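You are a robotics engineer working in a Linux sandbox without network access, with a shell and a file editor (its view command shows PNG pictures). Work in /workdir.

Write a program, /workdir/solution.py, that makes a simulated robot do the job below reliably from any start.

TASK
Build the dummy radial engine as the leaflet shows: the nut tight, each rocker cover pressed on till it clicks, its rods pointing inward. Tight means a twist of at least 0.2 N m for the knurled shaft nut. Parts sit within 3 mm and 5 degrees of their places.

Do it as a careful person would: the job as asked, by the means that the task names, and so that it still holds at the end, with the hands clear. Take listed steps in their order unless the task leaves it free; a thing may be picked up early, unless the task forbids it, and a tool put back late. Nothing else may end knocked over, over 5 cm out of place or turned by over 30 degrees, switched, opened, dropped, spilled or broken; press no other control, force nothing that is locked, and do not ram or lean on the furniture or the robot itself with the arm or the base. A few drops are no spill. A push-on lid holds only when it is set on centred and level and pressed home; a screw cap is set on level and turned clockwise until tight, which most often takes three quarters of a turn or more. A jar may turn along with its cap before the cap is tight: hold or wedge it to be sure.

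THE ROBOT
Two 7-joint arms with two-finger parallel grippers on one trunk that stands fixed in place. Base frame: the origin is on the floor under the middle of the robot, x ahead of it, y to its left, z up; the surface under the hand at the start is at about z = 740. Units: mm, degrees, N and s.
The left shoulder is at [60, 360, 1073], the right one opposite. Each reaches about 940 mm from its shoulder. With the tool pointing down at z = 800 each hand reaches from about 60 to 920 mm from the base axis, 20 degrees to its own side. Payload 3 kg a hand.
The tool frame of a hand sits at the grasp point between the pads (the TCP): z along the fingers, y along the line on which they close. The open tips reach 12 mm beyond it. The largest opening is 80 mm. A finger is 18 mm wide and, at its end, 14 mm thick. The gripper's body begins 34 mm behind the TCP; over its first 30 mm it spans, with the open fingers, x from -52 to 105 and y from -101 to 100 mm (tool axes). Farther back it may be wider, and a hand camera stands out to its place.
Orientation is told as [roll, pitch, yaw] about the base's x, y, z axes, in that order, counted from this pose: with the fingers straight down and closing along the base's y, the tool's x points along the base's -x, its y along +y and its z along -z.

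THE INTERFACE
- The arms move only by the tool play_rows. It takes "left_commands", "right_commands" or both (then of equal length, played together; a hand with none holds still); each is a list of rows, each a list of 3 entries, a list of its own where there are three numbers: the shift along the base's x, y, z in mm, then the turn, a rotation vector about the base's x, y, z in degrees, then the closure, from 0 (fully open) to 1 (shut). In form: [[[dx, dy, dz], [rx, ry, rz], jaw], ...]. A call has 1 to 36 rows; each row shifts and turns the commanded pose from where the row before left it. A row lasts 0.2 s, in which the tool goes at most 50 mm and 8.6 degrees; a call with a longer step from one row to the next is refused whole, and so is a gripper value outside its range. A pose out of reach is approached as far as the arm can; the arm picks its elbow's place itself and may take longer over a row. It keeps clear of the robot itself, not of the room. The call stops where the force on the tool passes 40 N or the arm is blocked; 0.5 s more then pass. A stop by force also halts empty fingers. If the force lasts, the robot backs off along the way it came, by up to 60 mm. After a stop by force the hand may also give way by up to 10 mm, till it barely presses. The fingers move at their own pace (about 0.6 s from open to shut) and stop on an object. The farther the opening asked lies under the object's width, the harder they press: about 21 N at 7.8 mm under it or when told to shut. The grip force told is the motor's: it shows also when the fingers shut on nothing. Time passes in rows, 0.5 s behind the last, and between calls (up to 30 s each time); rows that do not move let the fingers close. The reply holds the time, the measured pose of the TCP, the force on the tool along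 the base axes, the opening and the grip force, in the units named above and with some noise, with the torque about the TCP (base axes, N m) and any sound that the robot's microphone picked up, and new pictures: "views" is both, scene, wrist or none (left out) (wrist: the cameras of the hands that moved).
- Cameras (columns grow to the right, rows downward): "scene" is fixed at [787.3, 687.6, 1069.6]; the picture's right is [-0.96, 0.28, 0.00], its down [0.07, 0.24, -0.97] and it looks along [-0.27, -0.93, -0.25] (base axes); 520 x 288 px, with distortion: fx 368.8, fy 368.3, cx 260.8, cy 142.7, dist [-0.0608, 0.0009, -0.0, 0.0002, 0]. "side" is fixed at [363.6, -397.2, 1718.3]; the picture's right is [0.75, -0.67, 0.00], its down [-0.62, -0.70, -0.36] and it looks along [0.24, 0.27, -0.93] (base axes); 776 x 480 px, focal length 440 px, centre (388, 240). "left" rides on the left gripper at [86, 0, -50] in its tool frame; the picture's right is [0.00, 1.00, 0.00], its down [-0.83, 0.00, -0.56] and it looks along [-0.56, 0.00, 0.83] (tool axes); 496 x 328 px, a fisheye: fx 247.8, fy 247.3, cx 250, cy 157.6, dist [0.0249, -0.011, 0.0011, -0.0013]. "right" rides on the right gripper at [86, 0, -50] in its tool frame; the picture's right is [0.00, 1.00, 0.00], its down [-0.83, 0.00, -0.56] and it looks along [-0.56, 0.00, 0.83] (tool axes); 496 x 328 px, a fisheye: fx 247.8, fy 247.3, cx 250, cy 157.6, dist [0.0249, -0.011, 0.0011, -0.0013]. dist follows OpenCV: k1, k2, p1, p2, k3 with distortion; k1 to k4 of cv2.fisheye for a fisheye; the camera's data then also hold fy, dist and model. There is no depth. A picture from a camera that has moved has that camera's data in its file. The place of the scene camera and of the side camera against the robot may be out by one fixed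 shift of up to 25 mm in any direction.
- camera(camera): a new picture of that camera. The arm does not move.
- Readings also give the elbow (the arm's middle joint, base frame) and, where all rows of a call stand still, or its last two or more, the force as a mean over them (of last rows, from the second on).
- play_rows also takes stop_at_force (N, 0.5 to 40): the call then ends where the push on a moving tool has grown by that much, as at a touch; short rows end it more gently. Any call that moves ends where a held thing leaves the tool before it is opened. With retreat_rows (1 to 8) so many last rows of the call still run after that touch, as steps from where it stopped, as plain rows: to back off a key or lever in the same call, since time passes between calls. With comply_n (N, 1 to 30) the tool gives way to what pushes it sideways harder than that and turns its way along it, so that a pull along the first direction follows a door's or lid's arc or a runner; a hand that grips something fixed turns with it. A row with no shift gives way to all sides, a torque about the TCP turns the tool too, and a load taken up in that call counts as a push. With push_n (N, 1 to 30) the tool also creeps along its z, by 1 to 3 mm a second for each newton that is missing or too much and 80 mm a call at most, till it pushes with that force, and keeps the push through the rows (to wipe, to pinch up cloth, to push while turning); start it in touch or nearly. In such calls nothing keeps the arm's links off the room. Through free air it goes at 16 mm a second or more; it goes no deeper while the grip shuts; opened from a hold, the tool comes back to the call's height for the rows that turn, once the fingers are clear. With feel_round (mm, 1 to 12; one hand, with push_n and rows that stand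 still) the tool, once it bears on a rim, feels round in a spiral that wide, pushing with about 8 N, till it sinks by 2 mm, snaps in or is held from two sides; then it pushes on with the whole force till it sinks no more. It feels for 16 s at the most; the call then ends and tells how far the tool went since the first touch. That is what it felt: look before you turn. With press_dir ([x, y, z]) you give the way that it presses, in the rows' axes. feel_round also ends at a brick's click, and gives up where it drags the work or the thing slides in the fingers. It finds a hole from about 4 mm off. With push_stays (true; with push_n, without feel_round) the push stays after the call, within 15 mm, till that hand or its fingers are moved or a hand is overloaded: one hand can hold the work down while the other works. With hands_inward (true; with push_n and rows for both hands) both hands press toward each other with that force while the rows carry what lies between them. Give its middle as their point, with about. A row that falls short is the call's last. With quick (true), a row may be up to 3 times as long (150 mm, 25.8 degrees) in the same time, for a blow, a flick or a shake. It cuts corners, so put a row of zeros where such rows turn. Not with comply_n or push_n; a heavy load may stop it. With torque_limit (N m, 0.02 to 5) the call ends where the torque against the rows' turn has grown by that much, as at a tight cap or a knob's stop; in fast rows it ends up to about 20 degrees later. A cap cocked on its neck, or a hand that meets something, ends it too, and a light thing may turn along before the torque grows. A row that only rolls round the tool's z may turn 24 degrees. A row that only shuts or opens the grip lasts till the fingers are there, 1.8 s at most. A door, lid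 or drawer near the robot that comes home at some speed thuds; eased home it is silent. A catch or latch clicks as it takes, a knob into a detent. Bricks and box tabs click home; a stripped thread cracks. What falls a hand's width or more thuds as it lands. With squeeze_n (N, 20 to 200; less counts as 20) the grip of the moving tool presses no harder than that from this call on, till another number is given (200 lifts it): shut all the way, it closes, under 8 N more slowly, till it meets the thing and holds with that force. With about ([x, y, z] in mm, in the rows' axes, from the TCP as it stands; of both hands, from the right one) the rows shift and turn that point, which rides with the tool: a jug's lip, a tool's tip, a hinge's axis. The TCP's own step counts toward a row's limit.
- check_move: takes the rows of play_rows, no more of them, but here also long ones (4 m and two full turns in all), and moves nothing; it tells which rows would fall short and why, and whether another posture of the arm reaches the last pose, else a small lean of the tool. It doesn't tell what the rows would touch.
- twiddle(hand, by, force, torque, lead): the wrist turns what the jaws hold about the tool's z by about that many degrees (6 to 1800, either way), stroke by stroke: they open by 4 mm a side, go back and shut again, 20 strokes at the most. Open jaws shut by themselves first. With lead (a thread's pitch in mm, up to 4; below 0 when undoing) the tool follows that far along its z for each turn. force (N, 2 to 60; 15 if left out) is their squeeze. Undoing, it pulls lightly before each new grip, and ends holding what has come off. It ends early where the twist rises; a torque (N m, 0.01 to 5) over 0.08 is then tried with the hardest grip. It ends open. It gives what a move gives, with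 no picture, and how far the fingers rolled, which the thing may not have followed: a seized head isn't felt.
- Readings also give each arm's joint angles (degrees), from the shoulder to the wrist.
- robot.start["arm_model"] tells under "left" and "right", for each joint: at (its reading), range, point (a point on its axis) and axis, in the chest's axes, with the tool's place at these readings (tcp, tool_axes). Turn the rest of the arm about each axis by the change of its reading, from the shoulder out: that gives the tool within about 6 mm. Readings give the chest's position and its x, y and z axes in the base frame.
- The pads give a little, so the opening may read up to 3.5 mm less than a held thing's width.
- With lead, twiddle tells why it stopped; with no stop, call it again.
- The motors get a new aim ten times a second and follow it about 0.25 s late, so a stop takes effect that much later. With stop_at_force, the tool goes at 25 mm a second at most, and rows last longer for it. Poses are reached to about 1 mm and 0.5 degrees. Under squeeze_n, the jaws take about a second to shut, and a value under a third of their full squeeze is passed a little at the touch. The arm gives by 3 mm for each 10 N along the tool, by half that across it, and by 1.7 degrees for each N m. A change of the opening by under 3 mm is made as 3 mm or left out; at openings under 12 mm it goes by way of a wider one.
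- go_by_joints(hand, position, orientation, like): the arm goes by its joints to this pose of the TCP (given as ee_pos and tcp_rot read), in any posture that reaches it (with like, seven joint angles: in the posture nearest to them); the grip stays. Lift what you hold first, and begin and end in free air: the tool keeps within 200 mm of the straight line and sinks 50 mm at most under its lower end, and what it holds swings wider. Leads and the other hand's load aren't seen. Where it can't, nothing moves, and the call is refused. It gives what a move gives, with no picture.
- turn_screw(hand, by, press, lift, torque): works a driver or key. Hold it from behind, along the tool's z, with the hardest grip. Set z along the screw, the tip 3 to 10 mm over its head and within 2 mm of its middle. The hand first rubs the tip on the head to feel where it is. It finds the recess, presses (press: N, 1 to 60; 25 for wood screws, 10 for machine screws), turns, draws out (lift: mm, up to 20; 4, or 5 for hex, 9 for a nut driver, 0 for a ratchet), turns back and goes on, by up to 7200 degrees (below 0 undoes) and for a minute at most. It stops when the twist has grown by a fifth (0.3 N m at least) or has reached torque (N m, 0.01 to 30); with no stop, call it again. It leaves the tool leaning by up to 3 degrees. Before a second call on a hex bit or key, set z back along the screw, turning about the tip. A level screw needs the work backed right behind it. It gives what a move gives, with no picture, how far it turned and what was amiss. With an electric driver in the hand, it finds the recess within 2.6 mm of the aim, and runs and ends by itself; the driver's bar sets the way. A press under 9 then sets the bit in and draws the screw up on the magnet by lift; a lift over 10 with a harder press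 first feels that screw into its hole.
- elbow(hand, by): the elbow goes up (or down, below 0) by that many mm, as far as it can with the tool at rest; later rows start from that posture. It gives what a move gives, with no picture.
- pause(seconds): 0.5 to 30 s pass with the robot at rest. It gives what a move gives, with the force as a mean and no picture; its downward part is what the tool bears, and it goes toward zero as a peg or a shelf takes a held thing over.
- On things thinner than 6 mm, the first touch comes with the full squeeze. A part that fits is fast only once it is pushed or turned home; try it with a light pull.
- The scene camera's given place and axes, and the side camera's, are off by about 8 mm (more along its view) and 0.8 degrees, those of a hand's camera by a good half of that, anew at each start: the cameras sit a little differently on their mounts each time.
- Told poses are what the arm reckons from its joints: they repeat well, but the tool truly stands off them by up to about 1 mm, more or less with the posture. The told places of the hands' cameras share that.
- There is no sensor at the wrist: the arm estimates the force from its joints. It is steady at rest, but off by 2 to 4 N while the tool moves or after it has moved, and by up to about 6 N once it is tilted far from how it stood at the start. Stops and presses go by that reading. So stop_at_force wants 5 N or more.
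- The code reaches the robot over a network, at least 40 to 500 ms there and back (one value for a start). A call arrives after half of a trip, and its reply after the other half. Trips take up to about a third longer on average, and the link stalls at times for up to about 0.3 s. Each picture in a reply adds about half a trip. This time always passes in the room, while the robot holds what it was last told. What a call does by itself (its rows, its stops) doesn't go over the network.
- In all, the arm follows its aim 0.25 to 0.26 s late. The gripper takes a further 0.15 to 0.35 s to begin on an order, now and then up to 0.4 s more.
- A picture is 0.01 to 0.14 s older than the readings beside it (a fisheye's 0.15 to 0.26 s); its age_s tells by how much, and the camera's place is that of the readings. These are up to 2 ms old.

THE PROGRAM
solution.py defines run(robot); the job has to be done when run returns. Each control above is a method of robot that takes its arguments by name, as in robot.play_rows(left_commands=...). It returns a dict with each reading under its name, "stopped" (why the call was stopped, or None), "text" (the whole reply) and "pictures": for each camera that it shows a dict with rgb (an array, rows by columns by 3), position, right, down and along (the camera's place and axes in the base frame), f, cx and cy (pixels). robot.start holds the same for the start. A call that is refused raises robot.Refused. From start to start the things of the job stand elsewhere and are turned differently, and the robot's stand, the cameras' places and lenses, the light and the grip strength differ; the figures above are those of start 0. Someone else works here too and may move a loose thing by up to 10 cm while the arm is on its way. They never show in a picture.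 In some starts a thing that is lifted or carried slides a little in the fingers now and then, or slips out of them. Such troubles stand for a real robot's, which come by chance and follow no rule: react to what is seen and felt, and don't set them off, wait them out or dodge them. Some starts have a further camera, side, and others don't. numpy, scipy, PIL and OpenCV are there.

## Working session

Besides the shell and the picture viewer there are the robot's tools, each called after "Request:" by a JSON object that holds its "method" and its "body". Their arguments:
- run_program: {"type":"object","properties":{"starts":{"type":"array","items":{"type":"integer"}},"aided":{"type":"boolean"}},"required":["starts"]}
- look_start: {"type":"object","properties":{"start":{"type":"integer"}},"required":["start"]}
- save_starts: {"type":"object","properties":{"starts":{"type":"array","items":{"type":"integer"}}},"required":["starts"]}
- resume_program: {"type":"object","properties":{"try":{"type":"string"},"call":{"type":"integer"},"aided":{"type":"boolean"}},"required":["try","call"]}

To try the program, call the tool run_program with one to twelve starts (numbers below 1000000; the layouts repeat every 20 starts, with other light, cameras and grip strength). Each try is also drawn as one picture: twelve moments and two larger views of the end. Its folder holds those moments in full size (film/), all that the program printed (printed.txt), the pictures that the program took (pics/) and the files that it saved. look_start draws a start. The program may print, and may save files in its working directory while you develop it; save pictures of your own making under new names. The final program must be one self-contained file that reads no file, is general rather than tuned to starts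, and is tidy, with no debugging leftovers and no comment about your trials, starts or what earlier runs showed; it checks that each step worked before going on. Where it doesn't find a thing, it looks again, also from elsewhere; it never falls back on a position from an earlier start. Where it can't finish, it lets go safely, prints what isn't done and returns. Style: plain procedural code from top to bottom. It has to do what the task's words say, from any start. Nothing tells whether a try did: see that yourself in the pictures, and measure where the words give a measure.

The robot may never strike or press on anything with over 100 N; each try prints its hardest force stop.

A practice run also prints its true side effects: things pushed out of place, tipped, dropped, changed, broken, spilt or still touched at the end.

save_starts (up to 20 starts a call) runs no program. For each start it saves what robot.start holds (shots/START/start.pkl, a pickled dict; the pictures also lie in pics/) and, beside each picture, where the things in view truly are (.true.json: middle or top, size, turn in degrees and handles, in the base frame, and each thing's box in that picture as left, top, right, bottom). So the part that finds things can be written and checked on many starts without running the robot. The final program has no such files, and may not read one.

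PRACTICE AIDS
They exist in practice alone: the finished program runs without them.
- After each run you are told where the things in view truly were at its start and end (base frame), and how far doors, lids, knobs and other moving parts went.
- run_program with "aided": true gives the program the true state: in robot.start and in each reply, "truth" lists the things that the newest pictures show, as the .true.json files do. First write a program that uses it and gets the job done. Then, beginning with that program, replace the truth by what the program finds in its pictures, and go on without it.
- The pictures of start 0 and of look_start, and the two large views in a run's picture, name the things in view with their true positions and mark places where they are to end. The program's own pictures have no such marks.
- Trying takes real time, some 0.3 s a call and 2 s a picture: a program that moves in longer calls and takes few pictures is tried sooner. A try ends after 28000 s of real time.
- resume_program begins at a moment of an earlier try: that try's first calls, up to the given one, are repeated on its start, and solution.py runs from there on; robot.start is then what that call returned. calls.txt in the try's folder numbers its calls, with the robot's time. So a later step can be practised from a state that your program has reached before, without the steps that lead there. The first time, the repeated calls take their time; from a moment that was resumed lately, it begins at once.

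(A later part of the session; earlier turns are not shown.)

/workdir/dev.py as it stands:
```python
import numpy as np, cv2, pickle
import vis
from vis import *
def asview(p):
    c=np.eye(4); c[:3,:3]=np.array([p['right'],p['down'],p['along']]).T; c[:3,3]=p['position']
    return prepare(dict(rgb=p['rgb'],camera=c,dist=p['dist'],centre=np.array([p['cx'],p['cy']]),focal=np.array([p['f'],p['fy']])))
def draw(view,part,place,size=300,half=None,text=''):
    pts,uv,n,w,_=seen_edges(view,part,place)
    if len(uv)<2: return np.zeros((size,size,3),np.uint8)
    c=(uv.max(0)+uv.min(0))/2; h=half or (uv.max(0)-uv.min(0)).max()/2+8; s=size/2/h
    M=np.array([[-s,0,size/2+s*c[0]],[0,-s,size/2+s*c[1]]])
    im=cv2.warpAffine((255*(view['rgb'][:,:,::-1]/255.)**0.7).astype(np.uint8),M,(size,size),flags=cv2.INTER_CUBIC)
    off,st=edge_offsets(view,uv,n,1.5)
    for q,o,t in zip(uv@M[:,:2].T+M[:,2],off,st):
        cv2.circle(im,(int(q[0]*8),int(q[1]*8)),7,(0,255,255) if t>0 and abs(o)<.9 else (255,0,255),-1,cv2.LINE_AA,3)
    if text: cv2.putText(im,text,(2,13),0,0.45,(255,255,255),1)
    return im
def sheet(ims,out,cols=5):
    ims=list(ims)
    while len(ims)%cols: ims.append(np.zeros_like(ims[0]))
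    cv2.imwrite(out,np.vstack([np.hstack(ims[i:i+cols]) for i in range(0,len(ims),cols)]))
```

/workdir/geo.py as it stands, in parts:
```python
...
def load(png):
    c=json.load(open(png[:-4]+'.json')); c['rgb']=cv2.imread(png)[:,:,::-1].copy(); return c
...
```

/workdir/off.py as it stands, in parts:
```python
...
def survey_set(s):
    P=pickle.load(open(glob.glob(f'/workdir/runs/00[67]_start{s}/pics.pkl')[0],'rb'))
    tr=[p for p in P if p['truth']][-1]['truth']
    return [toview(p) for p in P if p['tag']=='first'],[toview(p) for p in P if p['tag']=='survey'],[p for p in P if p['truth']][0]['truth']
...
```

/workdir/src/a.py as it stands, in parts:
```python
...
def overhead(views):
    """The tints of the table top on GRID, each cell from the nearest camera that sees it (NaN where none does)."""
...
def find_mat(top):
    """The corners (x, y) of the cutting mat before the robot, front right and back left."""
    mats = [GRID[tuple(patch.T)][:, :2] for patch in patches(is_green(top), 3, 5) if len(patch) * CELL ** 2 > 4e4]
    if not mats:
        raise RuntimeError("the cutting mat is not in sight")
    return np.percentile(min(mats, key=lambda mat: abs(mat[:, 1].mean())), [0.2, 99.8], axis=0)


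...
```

View /workdir/start0/pics/000_side.png

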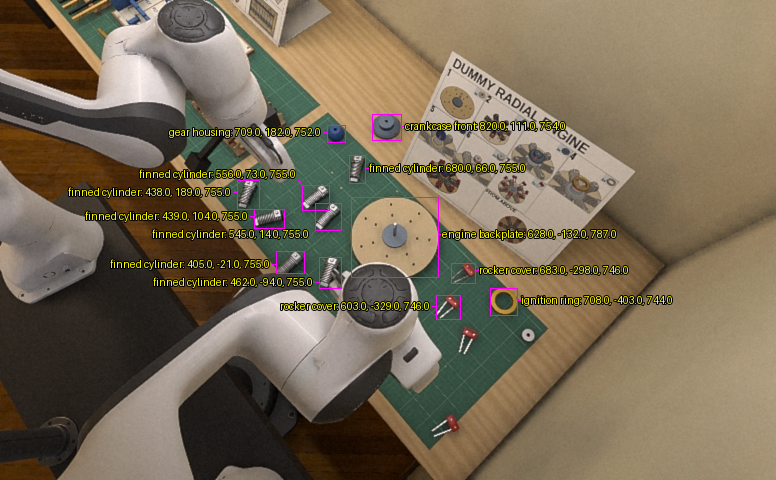

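```bash
cd /workdir && cat ph.py && cat solution.py && ls runs/017_start19 runs/010_start19 && tail -40 runs/017_start19/calls.txt | cut -c1-200
```

```text
import sys; sys.path.insert(0,'/workdir')
import lib
from lib import S, goj, keep, show
from dev import *
from vis import *
np.set_printoptions(linewidth=200,suppress=True,precision=2)
FIX={'left':np.eye(4),'right':np.eye(4)}
DOWN=np.diag([-1.,1,-1,1])
def tcp(h,s=None):
    s=s or S['s']; r=s[h+'_tcp_rot']; return pose(*s[h+'_ee_pos'],r[2],r[1],r[0])
def look(h,tag=''):
    s=keep(S['robot'].play_rows(**{h+'_commands':[[[0,0,0],[0,0,0],S['jaw'][h]]]},views='wrist'),tag)
    v=asview(s['pictures'][h]); v['told']=v['camera']; v['camera']=v['told']@FIX[h]; v['tcp']=tcp(h); return v
def vec(T): return np.r_[T[:3,3],Rotation.from_matrix(T[:3,:3]).as_rotvec(degrees=True)]
def go(h,T):
    e=Rotation.from_matrix(T[:3,:3]).as_euler('xyz',degrees=True); y=e[2]
    y=wrap(y+90)-90 if h=='left' else wrap(y-75)+75
    return goj(h,T[:3,3],y,e[1],e[0])
def mv(h,T,jaw=None,**kw):
    return lib.move(h,T[:3,3],Rotation.from_matrix(T[:3,:3]),jaw,**kw)
def cmd(h):
    T=np.eye(4); T[:3,3]=S['cmd'+h][0]; T[:3,:3]=S['cmd'+h][1].as_matrix(); return T
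def servo(h,T,n=3,tol=0.25):
    C=T.copy()
    for i in range(n):
        mv(h,C,still=2); E=inv(tcp(h))@T; e=vec(E); print('   err',e)
        if np.abs(e[:2]).max()<tol and np.abs(e[3:]).max()<0.35: break
        C=C@E
    return C
def calib(h,c):
    data=[]
    sg=-1 if h=='left' else 1
    for yaw,d,x,y in ((0,120,-10,70),(0,70,20,-70),(90,110,10,60),(180,70,20,-60),(180,120,-10,60),(90,70,30,-50)):
        T=pose(c[0],c[1],760+d+25,yaw*sg)@pose(x,y)
        if go(h,T) is None: continue
        v=look(h,'calib'); p,P,uv=plate_by_pegs(v)
        if p is not None: data.append((v,p,P,uv))
    p0=data[0][1]
    data=[(v,P@pose(yaw=round((yaw_of(p)-yaw_of(p0))/SLOT)*SLOT)[:3,:3].T,uv) for v,p,P,uv in data]
    f=lambda x:np.concatenate([(project(dict(v,camera=v['told']@nudge(x[:6])),apply(p0@pose(x[6],x[7],0,x[8]),P))-uv).ravel() for v,P,uv in data]+[x[:6]/[10,10,10,1,1,1]])
    o=least_squares(f,np.zeros(9),loss='soft_l1',f_scale=0.5); FIX[h]=nudge(o.x[:6]); p=p0@pose(o.x[6],o.x[7],0,o.x[8])
    print('calib',o.x,'rms',np.sqrt((o.fun**2).mean()),len(o.fun)//2,vec(p)); return p
def plate6(v,prev):
    p,P,uv=plate_by_pegs(v,3)
    if p is None: print('no plate'); return prev
    k=round((yaw_of(p)-yaw_of(prev))/SLOT)*SLOT
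    o=least_squares(lambda x:np.r_[(project(v,apply(p@nudge(x),P))-uv).ravel()/0.2,x/[5,5,1,.15,.15,5]],np.zeros(6))
    p=p@nudge(o.x)@pose(yaw=-k); print('plate',len(P),vec(inv(prev)@p),'res',np.abs(o.fun[:-6]).mean()*.2); return p
def truth(name):
    return [pose(*t['centre'][:2],740,t['yaw']) for t in S['s']['truth'] if name in t['name']]
def pick(h,part,C,G,jaw,ims,ro=0):
    go(h,C@G@pose(35,0,110)); lib.grip(h,jaw,n=1); mv(h,C@G@pose(35,0,75))
    v=look(h,'pick'); C,sc=search([v],part,C,[5,5,0,0,0,5*ro]); C,q=refine([v],part,C,[2,2,0,0,0,3*ro]); print('part',vec(C),sc,q); ims.append(draw(v,part,C))
    mv(h,C@G@pose(0,0,35)); mv(h,C@G); lib.grip(h,1.0,n=1); lib.grip(h,1.0,n=2)
    v=look(h,'held'); H,q=refine([v],part,C,[2,2,2,0.5,2,ro]); H=inv(v['tcp'])@H; print('held0',vec(G@H),q)
    mv(h,C@G@pose(0,0,140)); return H
def held(v,part,H,G,ims,ro=0):
    W,sc=search([v],part,v['tcp']@H,[3,2,4,0,4,0],0.5); W,q=refine([v],part,W,[2,2,2,1,2,ro]); H=inv(v['tcp'])@W
    print('held',vec(G@H),sc,q); ims.append(draw(v,part,W)); return H
def resume(robot,s=19):
    sys.stdout=open('log.txt','w',buffering=1)
    robot.start['arm_model']=pickle.load(open(f'/workdir/shots/{s}/start.pkl','rb'))['arm_model']; lib.init(robot)
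    FIX['left']=nudge([3.1,-0.56,4.65,0.02,-0.13,0.28]); FIX['right']=nudge([-2.94,3.8,-3.3,0.08,0.17,-0.07])
    return {'left':pose(558.82,-86.05,740,160.4),'right':pose(557.21,-86.44,740,160.3)}
def call(h,name,**kw):
    s=keep(getattr(S['robot'],name)(**kw)); show(h,s,name); print('     T',s[h+'_wrist_torque'],[l for l in s['text'].split('\n') if not l.startswith(('left_','right_','chest','clock'))]); lib.sync(h); return s
import sys; sys.path.insert(0,'/workdir')
from ph import *
def run(robot):
    P=resume(robot); h='right'; S['jaw'][h]=0.5; ims=[]
    plate=P[h]
    mv(h,pose(557.2,-86.3,900,-40),jaw=0.5)
    G=pose(0,0,13.5,180)
    Z=[0,0,0]
    def rows(r,t,**kw):
        s=keep(robot.play_rows(right_commands=r,**kw))
        print(t,s['right_ee_pos'],s['right_tcp_rot'],'op',s['right_opening'],'F',s['right_force'],s['right_wrist_torque'],s['stopped'],[l for l in s['text'].split('\n') if not l.startswith(('left_','right_','chest','clock','right j'))]); return s
    for (x,y,a),slot,sq in (((402,-205,-37),6.0,200),((458,-275,-32),108.9,20)):
        C=pose(x,y,740,a)@pose(18.5)
        H=pick(h,COVER,C,G,1-46/80,ims,1)
        lib.grip(h,1.0,n=3,squeeze_n=sq)
        k=round((slot-yaw_of(plate))/SLOT); cyl=plate@pose(yaw=k*SLOT)@pose(87,0,20); seat=cyl@pose(0,0,24.3)
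        go(h,seat@G@pose(0,0,90)); mv(h,seat@G@pose(0,0,40)); v=look(h,'hover')
        H=held(v,COVER,H,G,ims,2)
        c2,sc=search([v],CYLINDER,cyl,[3,3,0,0,0,2],0.5); c2,q=refine([v],CYLINDER,c2,[2,2,0,0,0,1]); print('cyl',vec(inv(cyl)@c2),sc,q); ims.append(draw(v,CYLINDER,c2))
        seat=c2@pose(0,0,24.3)
        T=seat@inv(H); T=pose(*T[:3,3],yaw_of(T))
        mv(h,T@pose(0,0,10)); v=look(h,'near'); ims.append(draw(v,COVER,v['tcp']@H,half=90)); print('seat tcp',vec(T))
        for i in range(16):
            s=rows([[[0,0,-1],Z,1.0]]+[[Z,Z,1.0]],f'{9-i}')
            if s['right_force'][2]>30 or s['stopped']: break
        lib.sync(h); v=look(h,'pushed'); ims.append(draw(v,COVER,seat,half=90))
        lib.grip(h,1-46/80,n=1); lib.sync(h); mv(h,T@pose(0,0,30)); v=look(h,'after')
        W,sc=search([v],COVER,seat,[2,2,7,0,4,2],0.7); W,q=refine([v],COVER,W,[1,1,2,1,2,2]); print('cover',vec(inv(seat)@W),sc,q); ims.append(draw(v,COVER,W))
        lib.grip(h,1.0,n=1,squeeze_n=200); mv(h,T@pose(0,0,20))
        for i in range(24):
            s=rows([[[0,0,-1],Z,1.0]]+[[Z,Z,1.0]],f'p{19-i}')
            if s['right_force'][2]>32 or s['stopped']: break
        rows([[[0,0,20],Z,1.0]]*2,'up'); lib.sync(h); lib.grip(h,0.4,n=1); mv(h,T@pose(0,0,30)); v=look(h,'after')
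        W,sc=search([v],COVER,seat,[2,2,7,0,4,2],0.7); W,q=refine([v],COVER,W,[1,1,2,1,2,2]); print('cover',vec(inv(seat)@W),sc,q); ims.append(draw(v,COVER,W))
        mv(h,T@pose(0,0,120))
    sheet(ims,'fit.png',4); lib.save()
runs/010_start19:
calls.txt
film
film.png
fit.png
log.txt
pics
pics.pkl
printed.txt
solution.py

runs/017_start19:
calls.txt
film
film.png
fit.png
log.txt
pics
pics.pkl
printed.txt
solution.py
377 747.0 s play_rows
378 748.3 s play_rows
379 749.5 s play_rows
380 750.7 s play_rows
381 752.0 s play_rows
382 753.0 s play_rows
383 755.6 s play_rows
384 757.0 s play_rows
385 758.1 s play_rows
386 760.1 s play_rows
387 761.6 s play_rows
388 762.9 s play_rows
389 764.1 s play_rows
390 765.4 s play_rows
391 766.6 s play_rows
392 767.9 s play_rows
393 769.1 s play_rows
394 770.3 s play_rows
395 771.6 s play_rows
396 772.8 s play_rows
397 774.1 s play_rows
398 775.3 s play_rows
399 776.5 s play_rows
400 777.8 s play_rows
401 779.0 s play_rows
402 780.3 s play_rows
403 781.5 s play_rows
404 782.7 s play_rows
405 784.0 s play_rows
406 785.2 s play_rows
407 786.5 s play_rows
408 787.7 s play_rows
409 789.0 s play_rows
410 790.2 s play_rows
411 791.4 s play_rows
412 792.7 s play_rows
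413 794.3 s play_rows
414 795.7 s play_rows
415 796.8 s play_rows
416 799.0 s play_rows
```

```bash
cd /workdir && sed -n 1,75p runs/017_start19/log.txt | cut -c1-230; python3 -c "
import pickle
s=pickle.load(open('shots/19/start.pkl','rb'))
print(s.keys()); print(s['arm_model']['left'])
"; sed -n 1,3p runs/017_start19/calls.txt | cut -c1-300
```

```text
r [557.2, -86.3, 900.0]-> [557.0, -86.1, 900.4] [-0.3, 0.2, -40.1] F [0.47, 1.16, 0.36] op 39.8 0.1  605.4
r J [388.8, -195.1, 863.5] 143 [389.0, -194.6, 863.4] [-0.1, 0.2, 142.8] F [1.9, 0.7, 0.7] op 39.8 0.1  610.8
r grip [389.1, -194.6, 863.4] [-0.1, 0.2, 142.8] F [1.93, 0.56, 0.88] op 45.8 0.1  612.2
r [388.8, -195.1, 828.5]-> [388.6, -195.1, 828.3] [-0.1, 0.2, 142.8] F [0.61, 1.72, 0.59] op 45.8 0.0  613.9
part [ 416.79 -216.03  740.      0.      0.    -36.94] 0.8450318511364802 0.9053910770749914
r [416.8, -216.0, 788.5]-> [417.1, -216.0, 788.5] [0.0, 0.1, 143.3] F [0.68, 0.96, 0.18] op 45.8 0.1  616.8
r [416.8, -216.0, 753.5]-> [416.9, -215.8, 753.5] [0.0, 0.1, 143.3] F [1.59, 0.27, 0.3] op 45.8 0.1  618.5
r grip [416.9, -215.9, 753.5] [0.0, 0.1, 143.3] F [1.22, 0.27, 0.24] op 29.3 35.3  620.4
r grip [416.9, -215.9, 753.5] [0.0, 0.1, 143.3] F [1.2, 0.26, 0.26] op 29.0 34.8  621.7
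held0 [-0.31 -0.63  0.14 -0.47  0.21 -0.09] 0.9243951798292955
r [416.8, -216.0, 893.5]-> [416.5, -216.1, 893.4] [0.0, 0.1, 143.3] F [0.64, 0.8, 1.19] op 29.0 35.0  625.2
r grip [416.5, -216.0, 893.3] [0.0, 0.1, 143.3] F [1.18, 0.97, 1.19] op 29.0 34.4  626.7
r J [643.7, -77.3, 887.8] 186 [644.0, -77.4, 887.6] [0.1, 0.0, -173.9] F [1.3, 0.0, -0.4] op 29.0 35.1  629.2
r [643.7, -77.3, 837.8]-> [643.8, -77.3, 837.8] [0.1, 0.1, -174.0] F [1.46, -0.04, 0.47] op 29.0 35.1  630.9
held [-0.13 -0.34 -0.05 -0.46  0.51 -0.39] 0.7319465286819012 0.9500006809026259
cyl [-0.3  -0.32  0.    0.    0.    0.55] 0.4793697482576924 0.8416141438078567
r [643.4, -77.4, 807.9]-> [643.7, -77.1, 807.7] [0.1, 0.1, -173.0] F [-0.36, 0.79, -0.4] op 29.0 34.6  633.7
seat tcp [ 643.44  -77.45  797.85   -0.     -0.   -173.04]
9 [643.7, -77.2, 807.0] [0.1, 0.1, -173.0] op 29.0 F [1.4, 2.5, 2.0] [-0.54, 0.33, 0.12] None ['stops so far: 1, the hardest at 40 N']
8 [643.6, -77.2, 805.9] [0.1, 0.1, -173.0] op 29.0 F [1.7, 2.1, 0.7] [-0.44, 0.17, 0.1] None ['stops so far: 1, the hardest at 40 N']
7 [643.5, -76.9, 804.9] [0.1, 0.1, -173.0] op 29.0 F [0.9, 1.4, 0.9] [-0.29, 0.24, 0.21] None ['stops so far: 1, the hardest at 40 N']
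6 [643.4, -77.1, 803.8] [0.1, 0.1, -173.0] op 29.0 F [1.0, 0.1, 2.3] [-0.13, 0.37, 0.07] None ['stops so far: 1, the hardest at 40 N']
5 [643.7, -76.9, 802.9] [0.1, 0.1, -173.0] op 29.0 F [0.0, -0.6, 0.0] [0.03, 0.2, 0.16] None ['stops so far: 1, the hardest at 40 N']
4 [643.6, -77.0, 802.0] [0.1, 0.1, -173.0] op 29.0 F [0.8, -0.2, 0.8] [-0.11, 0.06, 0.12] None ['stops so far: 1, the hardest at 40 N']
3 [643.6, -77.0, 801.9] [0.1, 0.1, -173.0] op 29.0 F [0.6, -0.6, 2.9] [-0.06, 0.05, 0.19] None ['stops so far: 1, the hardest at 40 N']
2 [643.6, -77.0, 801.8] [0.1, 0.1, -173.0] op 29.0 F [-0.3, -1.0, 5.7] [-0.07, 0.06, 0.18] None ['stops so far: 1, the hardest at 40 N']
1 [643.5, -76.9, 801.7] [0.1, 0.1, -173.0] op 29.0 F [-1.4, -1.2, 7.9] [-0.08, 0.08, 0.17] None ['stops so far: 1, the hardest at 40 N']
0 [643.6, -76.9, 801.6] [0.1, 0.1, -173.0] op 29.0 F [-2.1, -1.8, 10.2] [-0.09, 0.11, 0.19] None ['stops so far: 1, the hardest at 40 N']
-1 [643.6, -76.8, 801.6] [0.1, 0.1, -173.0] op 29.0 F [-0.3, -1.4, 6.1] [-0.09, 0.04, 0.19] None ['stops so far: 1, the hardest at 40 N']
-2 [643.7, -76.7, 801.5] [0.1, 0.2, -173.0] op 29.0 F [-3.2, -2.4, 11.7] [-0.1, 0.06, 0.16] None ['stops so far: 1, the hardest at 40 N']
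-3 [643.5, -77.1, 797.2] [0.0, 0.1, -173.0] op 29.0 F [-1.7, -0.7, 6.7] [-0.06, 0.27, 0.29] None ['heard: snap', 'stops so far: 1, the hardest at 40 N']
-4 [643.5, -77.0, 797.2] [0.0, 0.1, -173.0] op 29.0 F [0.0, -1.0, 4.6] [-0.09, 0.23, 0.31] None ['stops so far: 1, the hardest at 40 N']
-5 [643.6, -77.0, 797.2] [0.0, 0.2, -173.0] op 29.0 F [-2.8, -1.7, 9.7] [-0.07, 0.3, 0.3] None ['stops so far: 1, the hardest at 40 N']
-6 [643.7, -76.9, 797.2] [0.0, 0.2, -173.0] op 29.0 F [-3.6, -2.1, 11.4] [-0.08, 0.31, 0.32] None ['stops so far: 1, the hardest at 40 N']
r grip [643.6, -77.0, 797.0] [0.0, 0.1, -173.0] F [0.16, 0.11, 0.3] op 46.1 0.1  657.8
r [643.4, -77.4, 827.9]-> [643.3, -77.9, 822.8] [0.0, 0.1, -173.0] F [0.89, 0.92, 0.53] op 46.1 0.0  659.2
  SYNC clock: 659.2
cover [ 0.05  0.64 -0.82 -0.22 -0.32  0.36] 0.8079125873568289 0.9092111936589875
r grip [643.3, -77.8, 822.7] [0.0, 0.1, -173.0] F [0.56, 1.22, 0.1] op 0.0 25.9  662.5
r [643.4, -77.4, 817.9]-> [643.5, -77.9, 817.6] [0.0, 0.1, -173.0] F [0.54, 0.75, 0.78] op 0.0 25.3  664.0
p19 [643.5, -77.7, 816.7] [0.0, 0.1, -173.0] op 0.0 F [0.4, 0.4, 1.8] [-0.11, 0.04, 0.15] None ['stops so far: 1, the hardest at 40 N']
p18 [643.4, -77.8, 815.9] [0.0, 0.1, -173.0] op 0.0 F [1.3, -0.4, 1.9] [0.03, 0.12, 0.28] None ['stops so far: 1, the hardest at 40 N']
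p17 [643.5, -77.8, 814.8] [0.0, 0.1, -173.0] op 0.0 F [0.0, 0.1, 0.5] [-0.18, -0.05, 0.25] None ['stops so far: 1, the hardest at 40 N']
p16 [643.5, -77.9, 813.9] [0.0, 0.1, -173.0] op 0.0 F [0.6, -0.8, -0.2] [-0.11, 0.22, 0.36] None ['stops so far: 1, the hardest at 40 N']
p15 [643.4, -77.8, 812.6] [0.0, 0.1, -173.0] op 0.0 F [0.8, -0.3, 0.8] [-0.15, 0.24, 0.31] None ['stops so far: 1, the hardest at 40 N']
p14 [643.3, -77.9, 812.0] [0.0, 0.1, -173.0] op 0.0 F [0.0, 1.1, 0.8] [-0.27, 0.26, 0.15] None ['stops so far: 1, the hardest at 40 N']
p13 [643.5, -77.8, 811.0] [0.0, 0.1, -173.0] op 0.0 F [-0.8, 1.0, 0.3] [-0.21, 0.04, 0.29] None ['stops so far: 1, the hardest at 40 N']
p12 [643.5, -77.8, 810.0] [0.0, 0.1, -173.0] op 0.0 F [0.9, 2.0, 1.7] [-0.28, 0.28, 0.21] None ['stops so far: 1, the hardest at 40 N']
p11 [643.4, -77.8, 808.9] [0.0, 0.1, -173.0] op 0.0 F [0.2, 2.3, 1.4] [-0.44, 0.09, 0.12] None ['stops so far: 1, the hardest at 40 N']
p10 [643.2, -77.8, 808.2] [0.0, 0.1, -173.0] op 0.0 F [2.2, 1.0, -0.1] [-0.2, 0.38, 0.17] None ['stops so far: 1, the hardest at 40 N']
p9 [643.2, -77.8, 808.2] [0.0, 0.1, -173.0] op 0.0 F [1.8, 0.8, 1.9] [-0.22, 0.39, 0.16] None ['stops so far: 1, the hardest at 40 N']
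p8 [643.3, -77.8, 808.1] [0.0, 0.1, -173.0] op 0.0 F [1.1, 0.4, 3.8] [-0.22, 0.41, 0.16] None ['stops so far: 1, the hardest at 40 N']
p7 [643.3, -77.7, 808.1] [0.0, 0.1, -173.0] op 0.0 F [1.5, 0.0, 3.7] [-0.24, 0.39, 0.16] None ['stops so far: 1, the hardest at 40 N']
p6 [643.4, -77.7, 808.1] [0.0, 0.1, -173.0] op 0.0 F [-0.8, -0.5, 8.5] [-0.24, 0.44, 0.17] None ['stops so far: 1, the hardest at 40 N']
p5 [643.4, -77.6, 808.1] [0.0, 0.2, -173.0] op 0.0 F [-1.4, -0.8, 9.9] [-0.24, 0.44, 0.19] None ['stops so far: 1, the hardest at 40 N']
p4 [643.5, -77.5, 808.0] [0.1, 0.2, -173.0] op 0.0 F [-2.3, -1.3, 11.9] [-0.26, 0.46, 0.18] None ['stops so far: 1, the hardest at 40 N']
p3 [643.5, -77.5, 808.0] [0.0, 0.1, -173.0] op 0.0 F [-3.1, -1.9, 14.0] [-0.26, 0.49, 0.19] None ['stops so far: 1, the hardest at 40 N']
p2 [643.6, -77.5, 808.0] [0.0, 0.1, -173.0] op 0.0 F [-3.8, -2.2, 15.7] [-0.27, 0.52, 0.18] None ['stops so far: 1, the hardest at 40 N']
p1 [643.6, -77.4, 808.0] [0.0, 0.1, -172.9] op 0.0 F [-4.8, -2.6, 17.9] [-0.29, 0.55, 0.2] None ['stops so far: 1, the hardest at 40 N']
p0 [644.0, -77.4, 807.9] [0.0, 0.1, -172.9] op 0.0 F [-4.4, -2.7, 18.5] [-0.27, 0.56, 0.22] None ['stops so far: 1, the hardest at 40 N']
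p-1 [643.9, -77.5, 808.0] [0.0, 0.2, -172.9] op 0.0 F [-3.9, -1.7, 20.1] [-0.27, 0.54, 0.21] None ['stops so far: 1, the hardest at 40 N']
p-2 [644.2, -77.3, 807.8] [0.0, 0.2, -172.9] op 0.0 F [-5.7, -4.5, 27.5] [-0.36, 0.51, 0.17] None ['stops so far: 1, the hardest at 40 N']
p-3 [644.4, -77.2, 807.7] [0.0, 0.2, -172.8] op 0.0 F [-4.7, -2.2, 25.5] [-0.33, 0.49, 0.18] None ['stops so far: 1, the hardest at 40 N']
p-4 [645.2, -77.0, 807.5] [0.0, 0.3, -172.9] op 0.0 F [-2.5, -4.1, 26.6] [-0.3, 0.51, 0.25] None ['stops so far: 1, the hardest at 40 N']
up [643.0, -77.9, 833.2] [0.1, 0.1, -173.0] op 0.0 F [0.6, -0.4, -0.8] [0.15, 0.13, -0.08] None ['stops so far: 1, the hardest at 40 N']
r grip [643.3, -77.6, 833.4] [0.3, -0.3, -173.0] F [0.5, 0.47, -0.28] op 48.0 0.0  696.7
r [643.4, -77.4, 827.9]-> [643.6, -76.9, 828.7] [-0.1, -0.6, -173.0] F [0.34, 0.87, -0.28] op 48.0 0.1  698.1
cover [-0.02  0.84 -1.1  -0.03  2.13 -0.01] 0.8132892025219434 0.899021810920547
r [643.4, -77.4, 917.9]-> [643.8, -77.4, 918.9] [-0.2, -0.4, -173.1] F [0.43, 0.98, 0.46] op 48.0 0.0  701.4
r J [444.0, -266.3, 863.5] 148 [444.0, -266.3, 863.1] [-0.1, -0.2, 147.9] F [1.1, 0.4, 1.0] op 48.0 0.0  704.0
r grip [444.0, -266.3, 863.0] [0.0, -0.2, 148.0] F [1.17, -0.3, 0.12] op 44.9 0.1  705.6
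r [444.0, -266.3, 828.5]-> [444.2, -266.3, 828.7] [0.0, -0.2, 148.1] F [1.96, 1.15, 1.47] op 44.9 0.2  707.2
part [ 473.49 -284.84  740.      0.      0.    -31.44] 0.8370183093761406 0.9689879775501575
r [473.5, -284.8, 788.5]-> [473.5, -284.2, 788.2] [0.0, 0.1, 148.6] F [0.66, 0.02, 0.96] op 44.9 0.1  710.1
r [473.5, -284.8, 753.5]-> [473.0, -284.5, 753.5] [0.0, 0.0, 148.6] F [0.42, 0.49, -0.06] op 44.9 0.0  711.8
dict_keys(['stopped', 'text', 'clock', 'left_ee_pos', 'left_tcp_rot', 'left_force', 'left_wrist_torque', 'left_opening', 'left_grasp_force', 'left_joint angles', 'left_elbow', 'right_ee_pos', 'right_tcp_rot', 'right_force', 'right_wrist_torque', 'right_opening', 'right_grasp_force', 'right_joint angles', 'right_elbow', 'chest position', 'chest axes', 'pictures', 'arm_model'])
{'at': [8.95, 14.04, 5.35, 108.66, -1.56, 57.3, 14.98], 'range': [[-164.0, 164.0], [-99.0, 99.0], [-164.0, 164.0], [6.0, 174.0], [-164.0, 164.0], [-33.0, 179.0], [-209.0, 119.0]], 'point': [[60.0, 360.0, 0.0], [60.0, 360.0, 0.0], [135.7, 348.1, 306.6], [213.2, 328.1, 286.6], [569.2, 235.3, 149.0], [569.2, 235.3, 149.0], [654.3, 212.5, 42.1]], 'axis': [[0.0, 0.0, -1.0], [0.1555, 0.9878, 0.0], [-0.2396, 0.0377, -0.9701], [0.2441, 0.9695, -0.0226], [-0.8136, 0.2174, 0.5392], [0.2584, 0.966, 0.0004], [-0.0012, 0.0, 1.0]], 'slides': [False, False, False, False, False, False, False], 'tcp': [654.5, 212.5, -57.9], 'tool_axes': [[-1.0, -0.0001, -0.0012], [-0.0001, 1.0, 0.0], [0.0012, 0.0, -1.0]]}
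1 1.3 s go_by_joints
2 3.3 s go_by_joints
3 4.3 s play_rows
```

```bash
cd /workdir && cat runs/015_start1/solution.py; for s in 1 2 3 5 7 8 9 10 11 12 13 14; do echo "s$s: $(cat runs/015_start$s/printed.txt | tr '\n' ' ' | cut -c1-200)"; done; cat runs/016_start19/solution.py; cat runs/016_start19/printed.txt | tail; grep -n "grip\|squeeze" runs/016_start19/log.txt | head -20 | cut -c1-200
```

```text
def run(robot):
    r=[[[0,0,0],[0,0,0],1]]*8
    s=robot.play_rows(left_commands=r,right_commands=r,views='none')
    open('g.txt','w').write(f"{s['left_grasp_force']} {s['right_grasp_force']} {s['left_opening']}\n")
s1: 
s2: 
s3: 
s5: 
s7: 
s8: 
s9: 
s10: 
s11: 
s12: 
s13: 
s14: 
import sys; sys.path.insert(0,'/workdir')
from ph import *
def run(robot):
    P=resume(robot); h='right'; S['jaw'][h]=0.5
    c=(557.2,-86.3)
    def rows(r,**kw):
        s=keep(robot.play_rows(right_commands=r,**kw)); return s
    def line(s,t): print(t,'yaw %.1f z %.1f op %.1f g %.1f T %.2f Fz %.1f'%(s['right_tcp_rot'][2],s['right_ee_pos'][2],s['right_opening'],s['right_grasp_force'],s['right_wrist_torque'][2],s['right_force'][2]),s['stopped'])
    Z=[0,0,0]
    for sq in (20,20):
        mv(h,pose(*c,834.5,40),jaw=0.5,step=35)
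        rows([[Z,Z,1.0]]*8,squeeze_n=sq); line(S['s'],'grip')
        for i in range(20):
            line(rows([[Z,[0,0,-4],1.0]]),f'sq{sq}')
        rows([[Z,Z,0.5]]); lib.sync(h); line(S['s'],'open')
    for op in (14,21):
        j=1-op/80
        mv(h,pose(*c,850,40),jaw=0.5); rows([[Z,Z,j]]); S['jaw'][h]=j; line(S['s'],'tips')
        s=rows([[Z,Z,j]]*10,push_n=30,push_stays=False); line(s,'push'); print(s['text'][:300])
        for i in range(8):
            line(rows([[Z,[0,0,-5],j]]*2,push_n=30),f'op{op}')
        lib.sync(h); mv(h,cmd(h)@pose(0,0,8)); line(S['s'],'up')
    mv(h,pose(*c,850,40),jaw=0.5)
    for sq in (200,):
        mv(h,pose(*c,834.5,40),jaw=0.5,step=35)
        rows([[Z,Z,1.0]]*8,squeeze_n=sq); line(S['s'],'grip')
        for i in range(20):
            line(rows([[Z,[0,0,-4],1.0]]),f'sq{sq}')
        rows([[Z,Z,0.5]]); lib.sync(h); line(S['s'],'open')
2:grip yaw 39.8 z 834.4 op 26.4 g 20.8 T 0.28 Fz 2.2 None
25:grip yaw 40.1 z 834.6 op 26.4 g 20.7 T -0.02 Fz 0.6 None
97:grip yaw 39.9 z 834.5 op 26.2 g 34.5 T 0.18 Fz -0.1 None
```

```bash
cd /workdir && for s in 1 2 3 5 7 8 9 10 11 12 13 14; do echo "s$s: $(cat runs/015_start$s/g.txt)"; done; sed -n 1,48p runs/016_start19/log.txt | cut -c1-100 | awk 'NR%1==0' | paste - - | column -t | head -30;  sed -n 97,118p runs/016_start19/log.txt | cut -c1-100 | paste - -
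```

```text
s1: 17.6 14.2 0.0
s2: 24.7 23.5 0.0
s3: 26.3 25.6 0.0
s5: 15.2 15.7 0.0
s7: 25.0 23.8 0.0
s8: 19.5 20.6 0.0
s9: 18.5 18.1 0.0
s10: 20.4 20.6 0.0
s11: 31.4 31.6 0.0
s12: 23.4 23.3 0.0
s13: 21.2 20.9 0.0
s14: 31.8 34.9 0.0
grip yaw 39.9 z 834.5 op 26.2 g 34.5 T 0.18 Fz -0.1 None	sq200 yaw 36.5 z 834.6 op 26.2 g 35.3 T 0.24 Fz 0.2 None
sq200 yaw 31.8 z 834.6 op 25.9 g 35.0 T 0.20 Fz 1.1 None	sq200 yaw 28.1 z 834.6 op 25.7 g 34.9 T -0.03 Fz -0.2 None
sq200 yaw 24.4 z 834.6 op 25.4 g 34.9 T 0.17 Fz 0.5 None	sq200 yaw 20.6 z 834.6 op 25.7 g 34.7 T 0.32 Fz 0.9 None
sq200 yaw 16.6 z 834.6 op 25.7 g 35.0 T 0.38 Fz 1.5 None	sq200 yaw 12.4 z 834.6 op 25.9 g 35.0 T 0.46 Fz 2.1 None
sq200 yaw 8.6 z 834.6 op 26.2 g 34.9 T 0.16 Fz 0.6 None	sq200 yaw 4.2 z 834.6 op 26.2 g 34.7 T 0.46 Fz 1.1 None
sq200 yaw 0.2 z 834.6 op 25.9 g 35.0 T -0.02 Fz -0.5 None	sq200 yaw -3.9 z 834.7 op 25.7 g 35.0 T 0.07 Fz 1.2 None
sq200 yaw -7.7 z 834.7 op 25.4 g 35.2 T 0.27 Fz 2.0 None	sq200 yaw -11.2 z 834.7 op 25.7 g 34.9 T 0.59 Fz -0.5 None
sq200 yaw -15.2 z 834.7 op 25.9 g 34.9 T 0.35 Fz 0.6 None	sq200 yaw -19.5 z 834.7 op 25.9 g 35.4 T 0.22 Fz 1.1 None
sq200 yaw -23.5 z 834.7 op 26.2 g 35.2 T 0.18 Fz 1.2 None	sq200 yaw -27.7 z 834.7 op 26.2 g 34.9 T 0.24 Fz -0.4 None
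sq200 yaw -31.8 z 834.8 op 25.9 g 34.9 T -0.01 Fz 0.8 None	sq200 yaw -35.8 z 834.8 op 25.7 g 34.9 T 0.10 Fz 0.3 None
sq200 yaw -39.3 z 834.8 op 25.4 g 35.0 T 0.21 Fz 0.8 None	open yaw -39.9 z 834.8 op 40.6 g 0.1 T -0.01 Fz 0.8 Nonebash: column: command not found
```

```bash
cd /workdir && cat runs/007_start10/solution.py; cat runs/007_start10/log.txt | cut -c1-160 | head -30; cat > tmp1.py <<'E'
from off import *
for s in range(20):
    F,V,tr=survey_set(s)
    st=pickle.load(open(f'shots/{s}/start.pkl','rb'))
    m=find_mat(overhead(F+V)); m1=find_mat(overhead(F))
    print(s,m.ravel(),(m1-m).ravel(),st['left_ee_pos'],st['right_ee_pos'],st['chest position'])
E
python3 tmp1.py
```

```text
import sys; sys.path.insert(0,'/workdir')
from lib import *
def th(name):
    return [t for t in S['truth'] if t['name']==name]
def run(robot):
    sys.stdout=open("log.txt","w")
    init(robot); S['truth']=robot.start['truth']; keep(robot.start,'start')
    x,y,_=th('engine backplate')[0]['centre']
    s=goj('left',[430,250,1020],0,15); snap('left','first')
    goj('right',[430,-250,1020],0,15); snap('right','first')
    for dx,dy in[(-150,-90),(20,-90),(20,-250),(-150,-250)]:
        camj('right',[x+dx,y+dy,1000],0,20,'survey')
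    goj('right',[400,-330,1020],0)
    for dx,dy in[(-150,130),(20,130),(20,310),(-150,310)]:
        camj('left',[x+dx,y+dy,1000],0,20,'survey')
    save()
l J [430, 250, 1020] 0 like [15, -16, 0, 142, 4, 69, 13] e0.0 [430.2, 250.1, 1020.2] [-0.2, 14.6, 0.2] F [-0.7, 0.4, 0.3] op 80.0 0.1 q [13, -16, 1, 142, 5, 68,
l snap [430.0, 250.0, 1020.0] [-0.1, 14.8, 0.2] F [-1.74, -1.42, -0.16] op 80.0 0.1 q [13, -16, 1, 142, 4, 69, 13] None 2.4
r J [430, -250, 1020] 0 like [15, -16, 0, 142, 4, 69, 13] e0.0 [430.1, -250.4, 1019.8] [0.1, 14.8, -0.2] F [-1.1, 0.4, -0.8] op 80.0 0.1 q [14, -16, 1, 142, 4, 
r snap [430.1, -250.4, 1019.7] [0.2, 14.9, -0.1] F [-0.41, -0.02, -1.28] op 80.0 0.1 q [14, -16, 1, 142, 4, 69, 13] None 5.1
r J [573.7, -172.0, 923.6] 0 like [18, 21, 0, 111, 7, 68, 15] e0.0 [573.5, -171.6, 923.3] [-0.1, 20.1, 0.1] F [-0.9, -1.8, -0.8] op 80.0 0.1 q [16, 21, 3, 111, 
r snap [573.3, -172.0, 923.6] [0.0, 20.0, 0.0] F [-1.38, -1.97, -0.6] op 80.0 0.1 q [16, 21, 3, 111, 6, 68, 15] None 8.3
r J [743.7, -172.0, 923.6] 0 like [14, 54, 0, 55, 5, 91, 13] e0.0 [743.4, -172.1, 923.9] [0.0, 20.0, 0.0] F [-0.8, 0.1, -0.9] op 80.0 0.1 q [14, 54, 0, 55, 5, 9
r snap [743.4, -172.1, 923.9] [0.0, 20.0, 0.0] F [-1.0, 0.12, -0.87] op 80.0 0.1 q [14, 54, 0, 55, 5, 91, 13] None 12.2
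r J [743.7, -332.0, 923.6] 0 like [2, 47, 0, 67, 1, 86, 2] e0.0 [743.8, -333.1, 923.9] [0.2, 20.0, 0.0] F [-1.4, 0.9, 0.1] op 80.0 0.1 q [2, 47, 0, 67, 1, 86, 2
r snap [743.7, -332.1, 923.7] [0.0, 20.0, 0.0] F [-2.34, -0.9, -1.13] op 80.0 0.2 q [2, 47, 0, 67, 1, 86, 2] None 14.8
r J [573.7, -332.0, 923.6] 0 like [3, 16, 0, 117, 1, 66, 2] e0.0 [573.6, -332.5, 923.8] [0.0, 19.9, 0.0] F [-2.2, -0.7, -0.2] op 80.0 0.0 q [2, 16, 0, 117, 1, 6
r snap [573.8, -332.4, 923.7] [0.0, 20.0, 0.0] F [-2.06, -0.69, -0.02] op 80.0 0.1 q [2, 16, 0, 117, 1, 66, 2] None 18.6
r J [400, -330, 1020] 0 like [5, -34, 0, 159, 0, 55, 5] e0.0 [399.9, -330.4, 1020.4] [0.2, 0.1, -0.1] F [0.9, -0.7, -1.3] op 80.0 0.1 q [5, -34, 0, 159, 0, 55, 
l J [573.7, 48.0, 923.6] 0 like [29, 28, 0, 99, 10, 71, 24] e0.0 [574.3, 47.9, 923.3] [0.0, 20.0, 0.0] F [-1.6, -0.7, -0.9] op 80.0 0.0 q [28, 28, 0, 99, 10, 71
l snap [574.2, 48.3, 923.8] [-0.1, 19.9, 0.0] F [-1.3, -0.67, -1.17] op 80.0 0.1 q [28, 28, 0, 99, 10, 71, 24] None 24.7
REFUSED [743.71255822  48.         923.60163663] 0 [ 20.  70.   8.  27.   0. 100.  24.] 7.774621177728683 it found no way there; nothing moved
l J [743.7, 228.0, 923.6] 0 like [10, 50, 0, 61, 3, 88, 9] e0.0 [743.5, 228.7, 923.4] [-0.1, 19.8, -0.3] F [-0.4, 0.3, -0.5] op 80.0 0.1 q [11, 50, -1, 62, 4, 8
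l snap [743.3, 228.2, 923.6] [0.0, 19.8, -0.3] F [-0.35, 0.43, -0.41] op 80.0 0.1 q [11, 50, -1, 62, 4, 88, 9] None 28.5
l J [573.7, 228.0, 923.6] 0 like [13, 18, 0, 114, 5, 67, 10] e0.0 [573.7, 227.6, 923.7] [-0.1, 19.7, -0.3] F [-1.6, 0.2, 1.0] op 80.0 0.0 q [13, 18, 0, 114, 5, 
l snap [574.0, 227.7, 923.6] [0.0, 19.8, -0.3] F [-1.6, 0.27, 0.88] op 80.0 0.0 q [13, 18, 0, 114, 5, 67, 10] None 32.3
0 [ 382. -504.  736.  248.] [-2.  4. -8. -2.] [480.4, 66.2, 1042.4] [433.5, -309.2, 998.3] [0.1, 0.1, 1073.1]
1 [ 376. -458.  744.  292.] [ 0.  2.  2. -2.] [595.1, 256.5, 1015.2] [555.1, -261.6, 1087.8] [0.0, -0.1, 1073.1]
2 [ 432. -452.  784.  292.] [ 0.  6. -6. -2.] [638.4, 238.2, 1001.2] [622.6, -281.9, 986.8] [0.0, -0.1, 1073.0]
3 [ 374. -508.  738.  246.] [ 0.  2. -8.  2.] [568.2, 140.6, 1005.9] [505.6, -333.4, 1065.0] [-0.1, -0.0, 1073.0]
4 [ 332. -454.  688.  296.] [ 0.  2. -2.  0.] [553.1, 101.6, 1046.6] [493.5, -311.8, 1066.0] [-0.1, 0.1, 1073.0]
5 [ 326. -460.  684.  302.] [ 0.  2. -2. -2.] [559.7, 179.5, 1037.8] [439.2, -321.4, 1014.6] [-0.1, -0.2, 1073.0]
6 [ 326. -462.  684.  300.] [ 0.  0. -2. -2.] [647.6, 169.4, 1059.8] [486.7, -272.4, 1000.2] [0.1, 0.1, 1073.1]
7 [ 332. -508.  684.  240.] [ 2.  4. -4.  0.] [556.3, 124.1, 1015.7] [528.1, -434.2, 1091.9] [-0.1, 0.1, 1073.0]
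8 [ 428. -456.  784.  300.] [ 2.  4.  4. -2.] [600.4, 247.9, 1048.8] [588.0, -278.2, 1012.6] [0.2, -0.1, 1073.1]
9 [ 326. -506.  682.  246.] [ 2.  2. -2. -2.] [408.5, 38.0, 1072.8] [495.6, -419.6, 992.0] [0.0, -0.1, 1073.1]
10 [ 432. -448.  782.  294.] [-2.  4. -8.  0.] [539.4, 151.3, 1014.7] [524.1, -311.4, 1032.8] [-0.1, -0.1, 1072.9]
11 [ 278. -512.  634.  242.] [ 0.  0. -4. -2.] [483.4, 44.8, 1005.9] [462.6, -309.2, 1052.1] [0.0, -0.0, 1072.9]
12 [ 282. -510.  638.  248.] [0. 2. 0. 0.] [478.7, 78.0, 1047.7] [579.5, -359.3, 1007.6] [0.2, -0.2, 1073.0]
13 [ 278. -448.  632.  296.] [ 2.  2.  0. -2.] [607.2, 147.1, 1091.3] [524.1, -312.9, 1076.8] [0.0, 0.0, 1072.9]
14 [ 278. -498.  630.  244.] [ 2.  2. -2.  0.] [481.8, 55.0, 1023.6] [410.6, -366.5, 1079.4] [0.0, -0.0, 1073.1]
15 [ 278. -458.  634.  294.] [2. 0. 0. 0.] [594.3, 198.0, 1040.9] [483.1, -294.3, 1034.7] [-0.1, -0.2, 1072.9]
16 [ 278. -560.  640.  200.] [-1.44 -2.   -2.   -4.  ] [484.6, 24.4, 1036.0] [493.0, -411.2, 1085.8] [0.1, -0.1, 1072.9]
17 [ 326. -452.  682.  292.] [ 2.  4. -4. -4.] [645.9, 178.0, 1052.9] [536.1, -284.6, 1045.0] [-0.1, -0.1, 1072.8]
18 [ 330. -452.  686.  300.] [ 2.  2. -2.  0.] [563.7, 106.8, 1033.1] [525.2, -263.6, 1041.9] [0.0, -0.3, 1073.1]
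19 [ 330. -452.  686.  296.] [ 0.  0.  0. -2.] [654.4, 212.9, 1015.0] [432.5, -277.8, 1078.8] [-0.2, -0.1, 1072.9]
```

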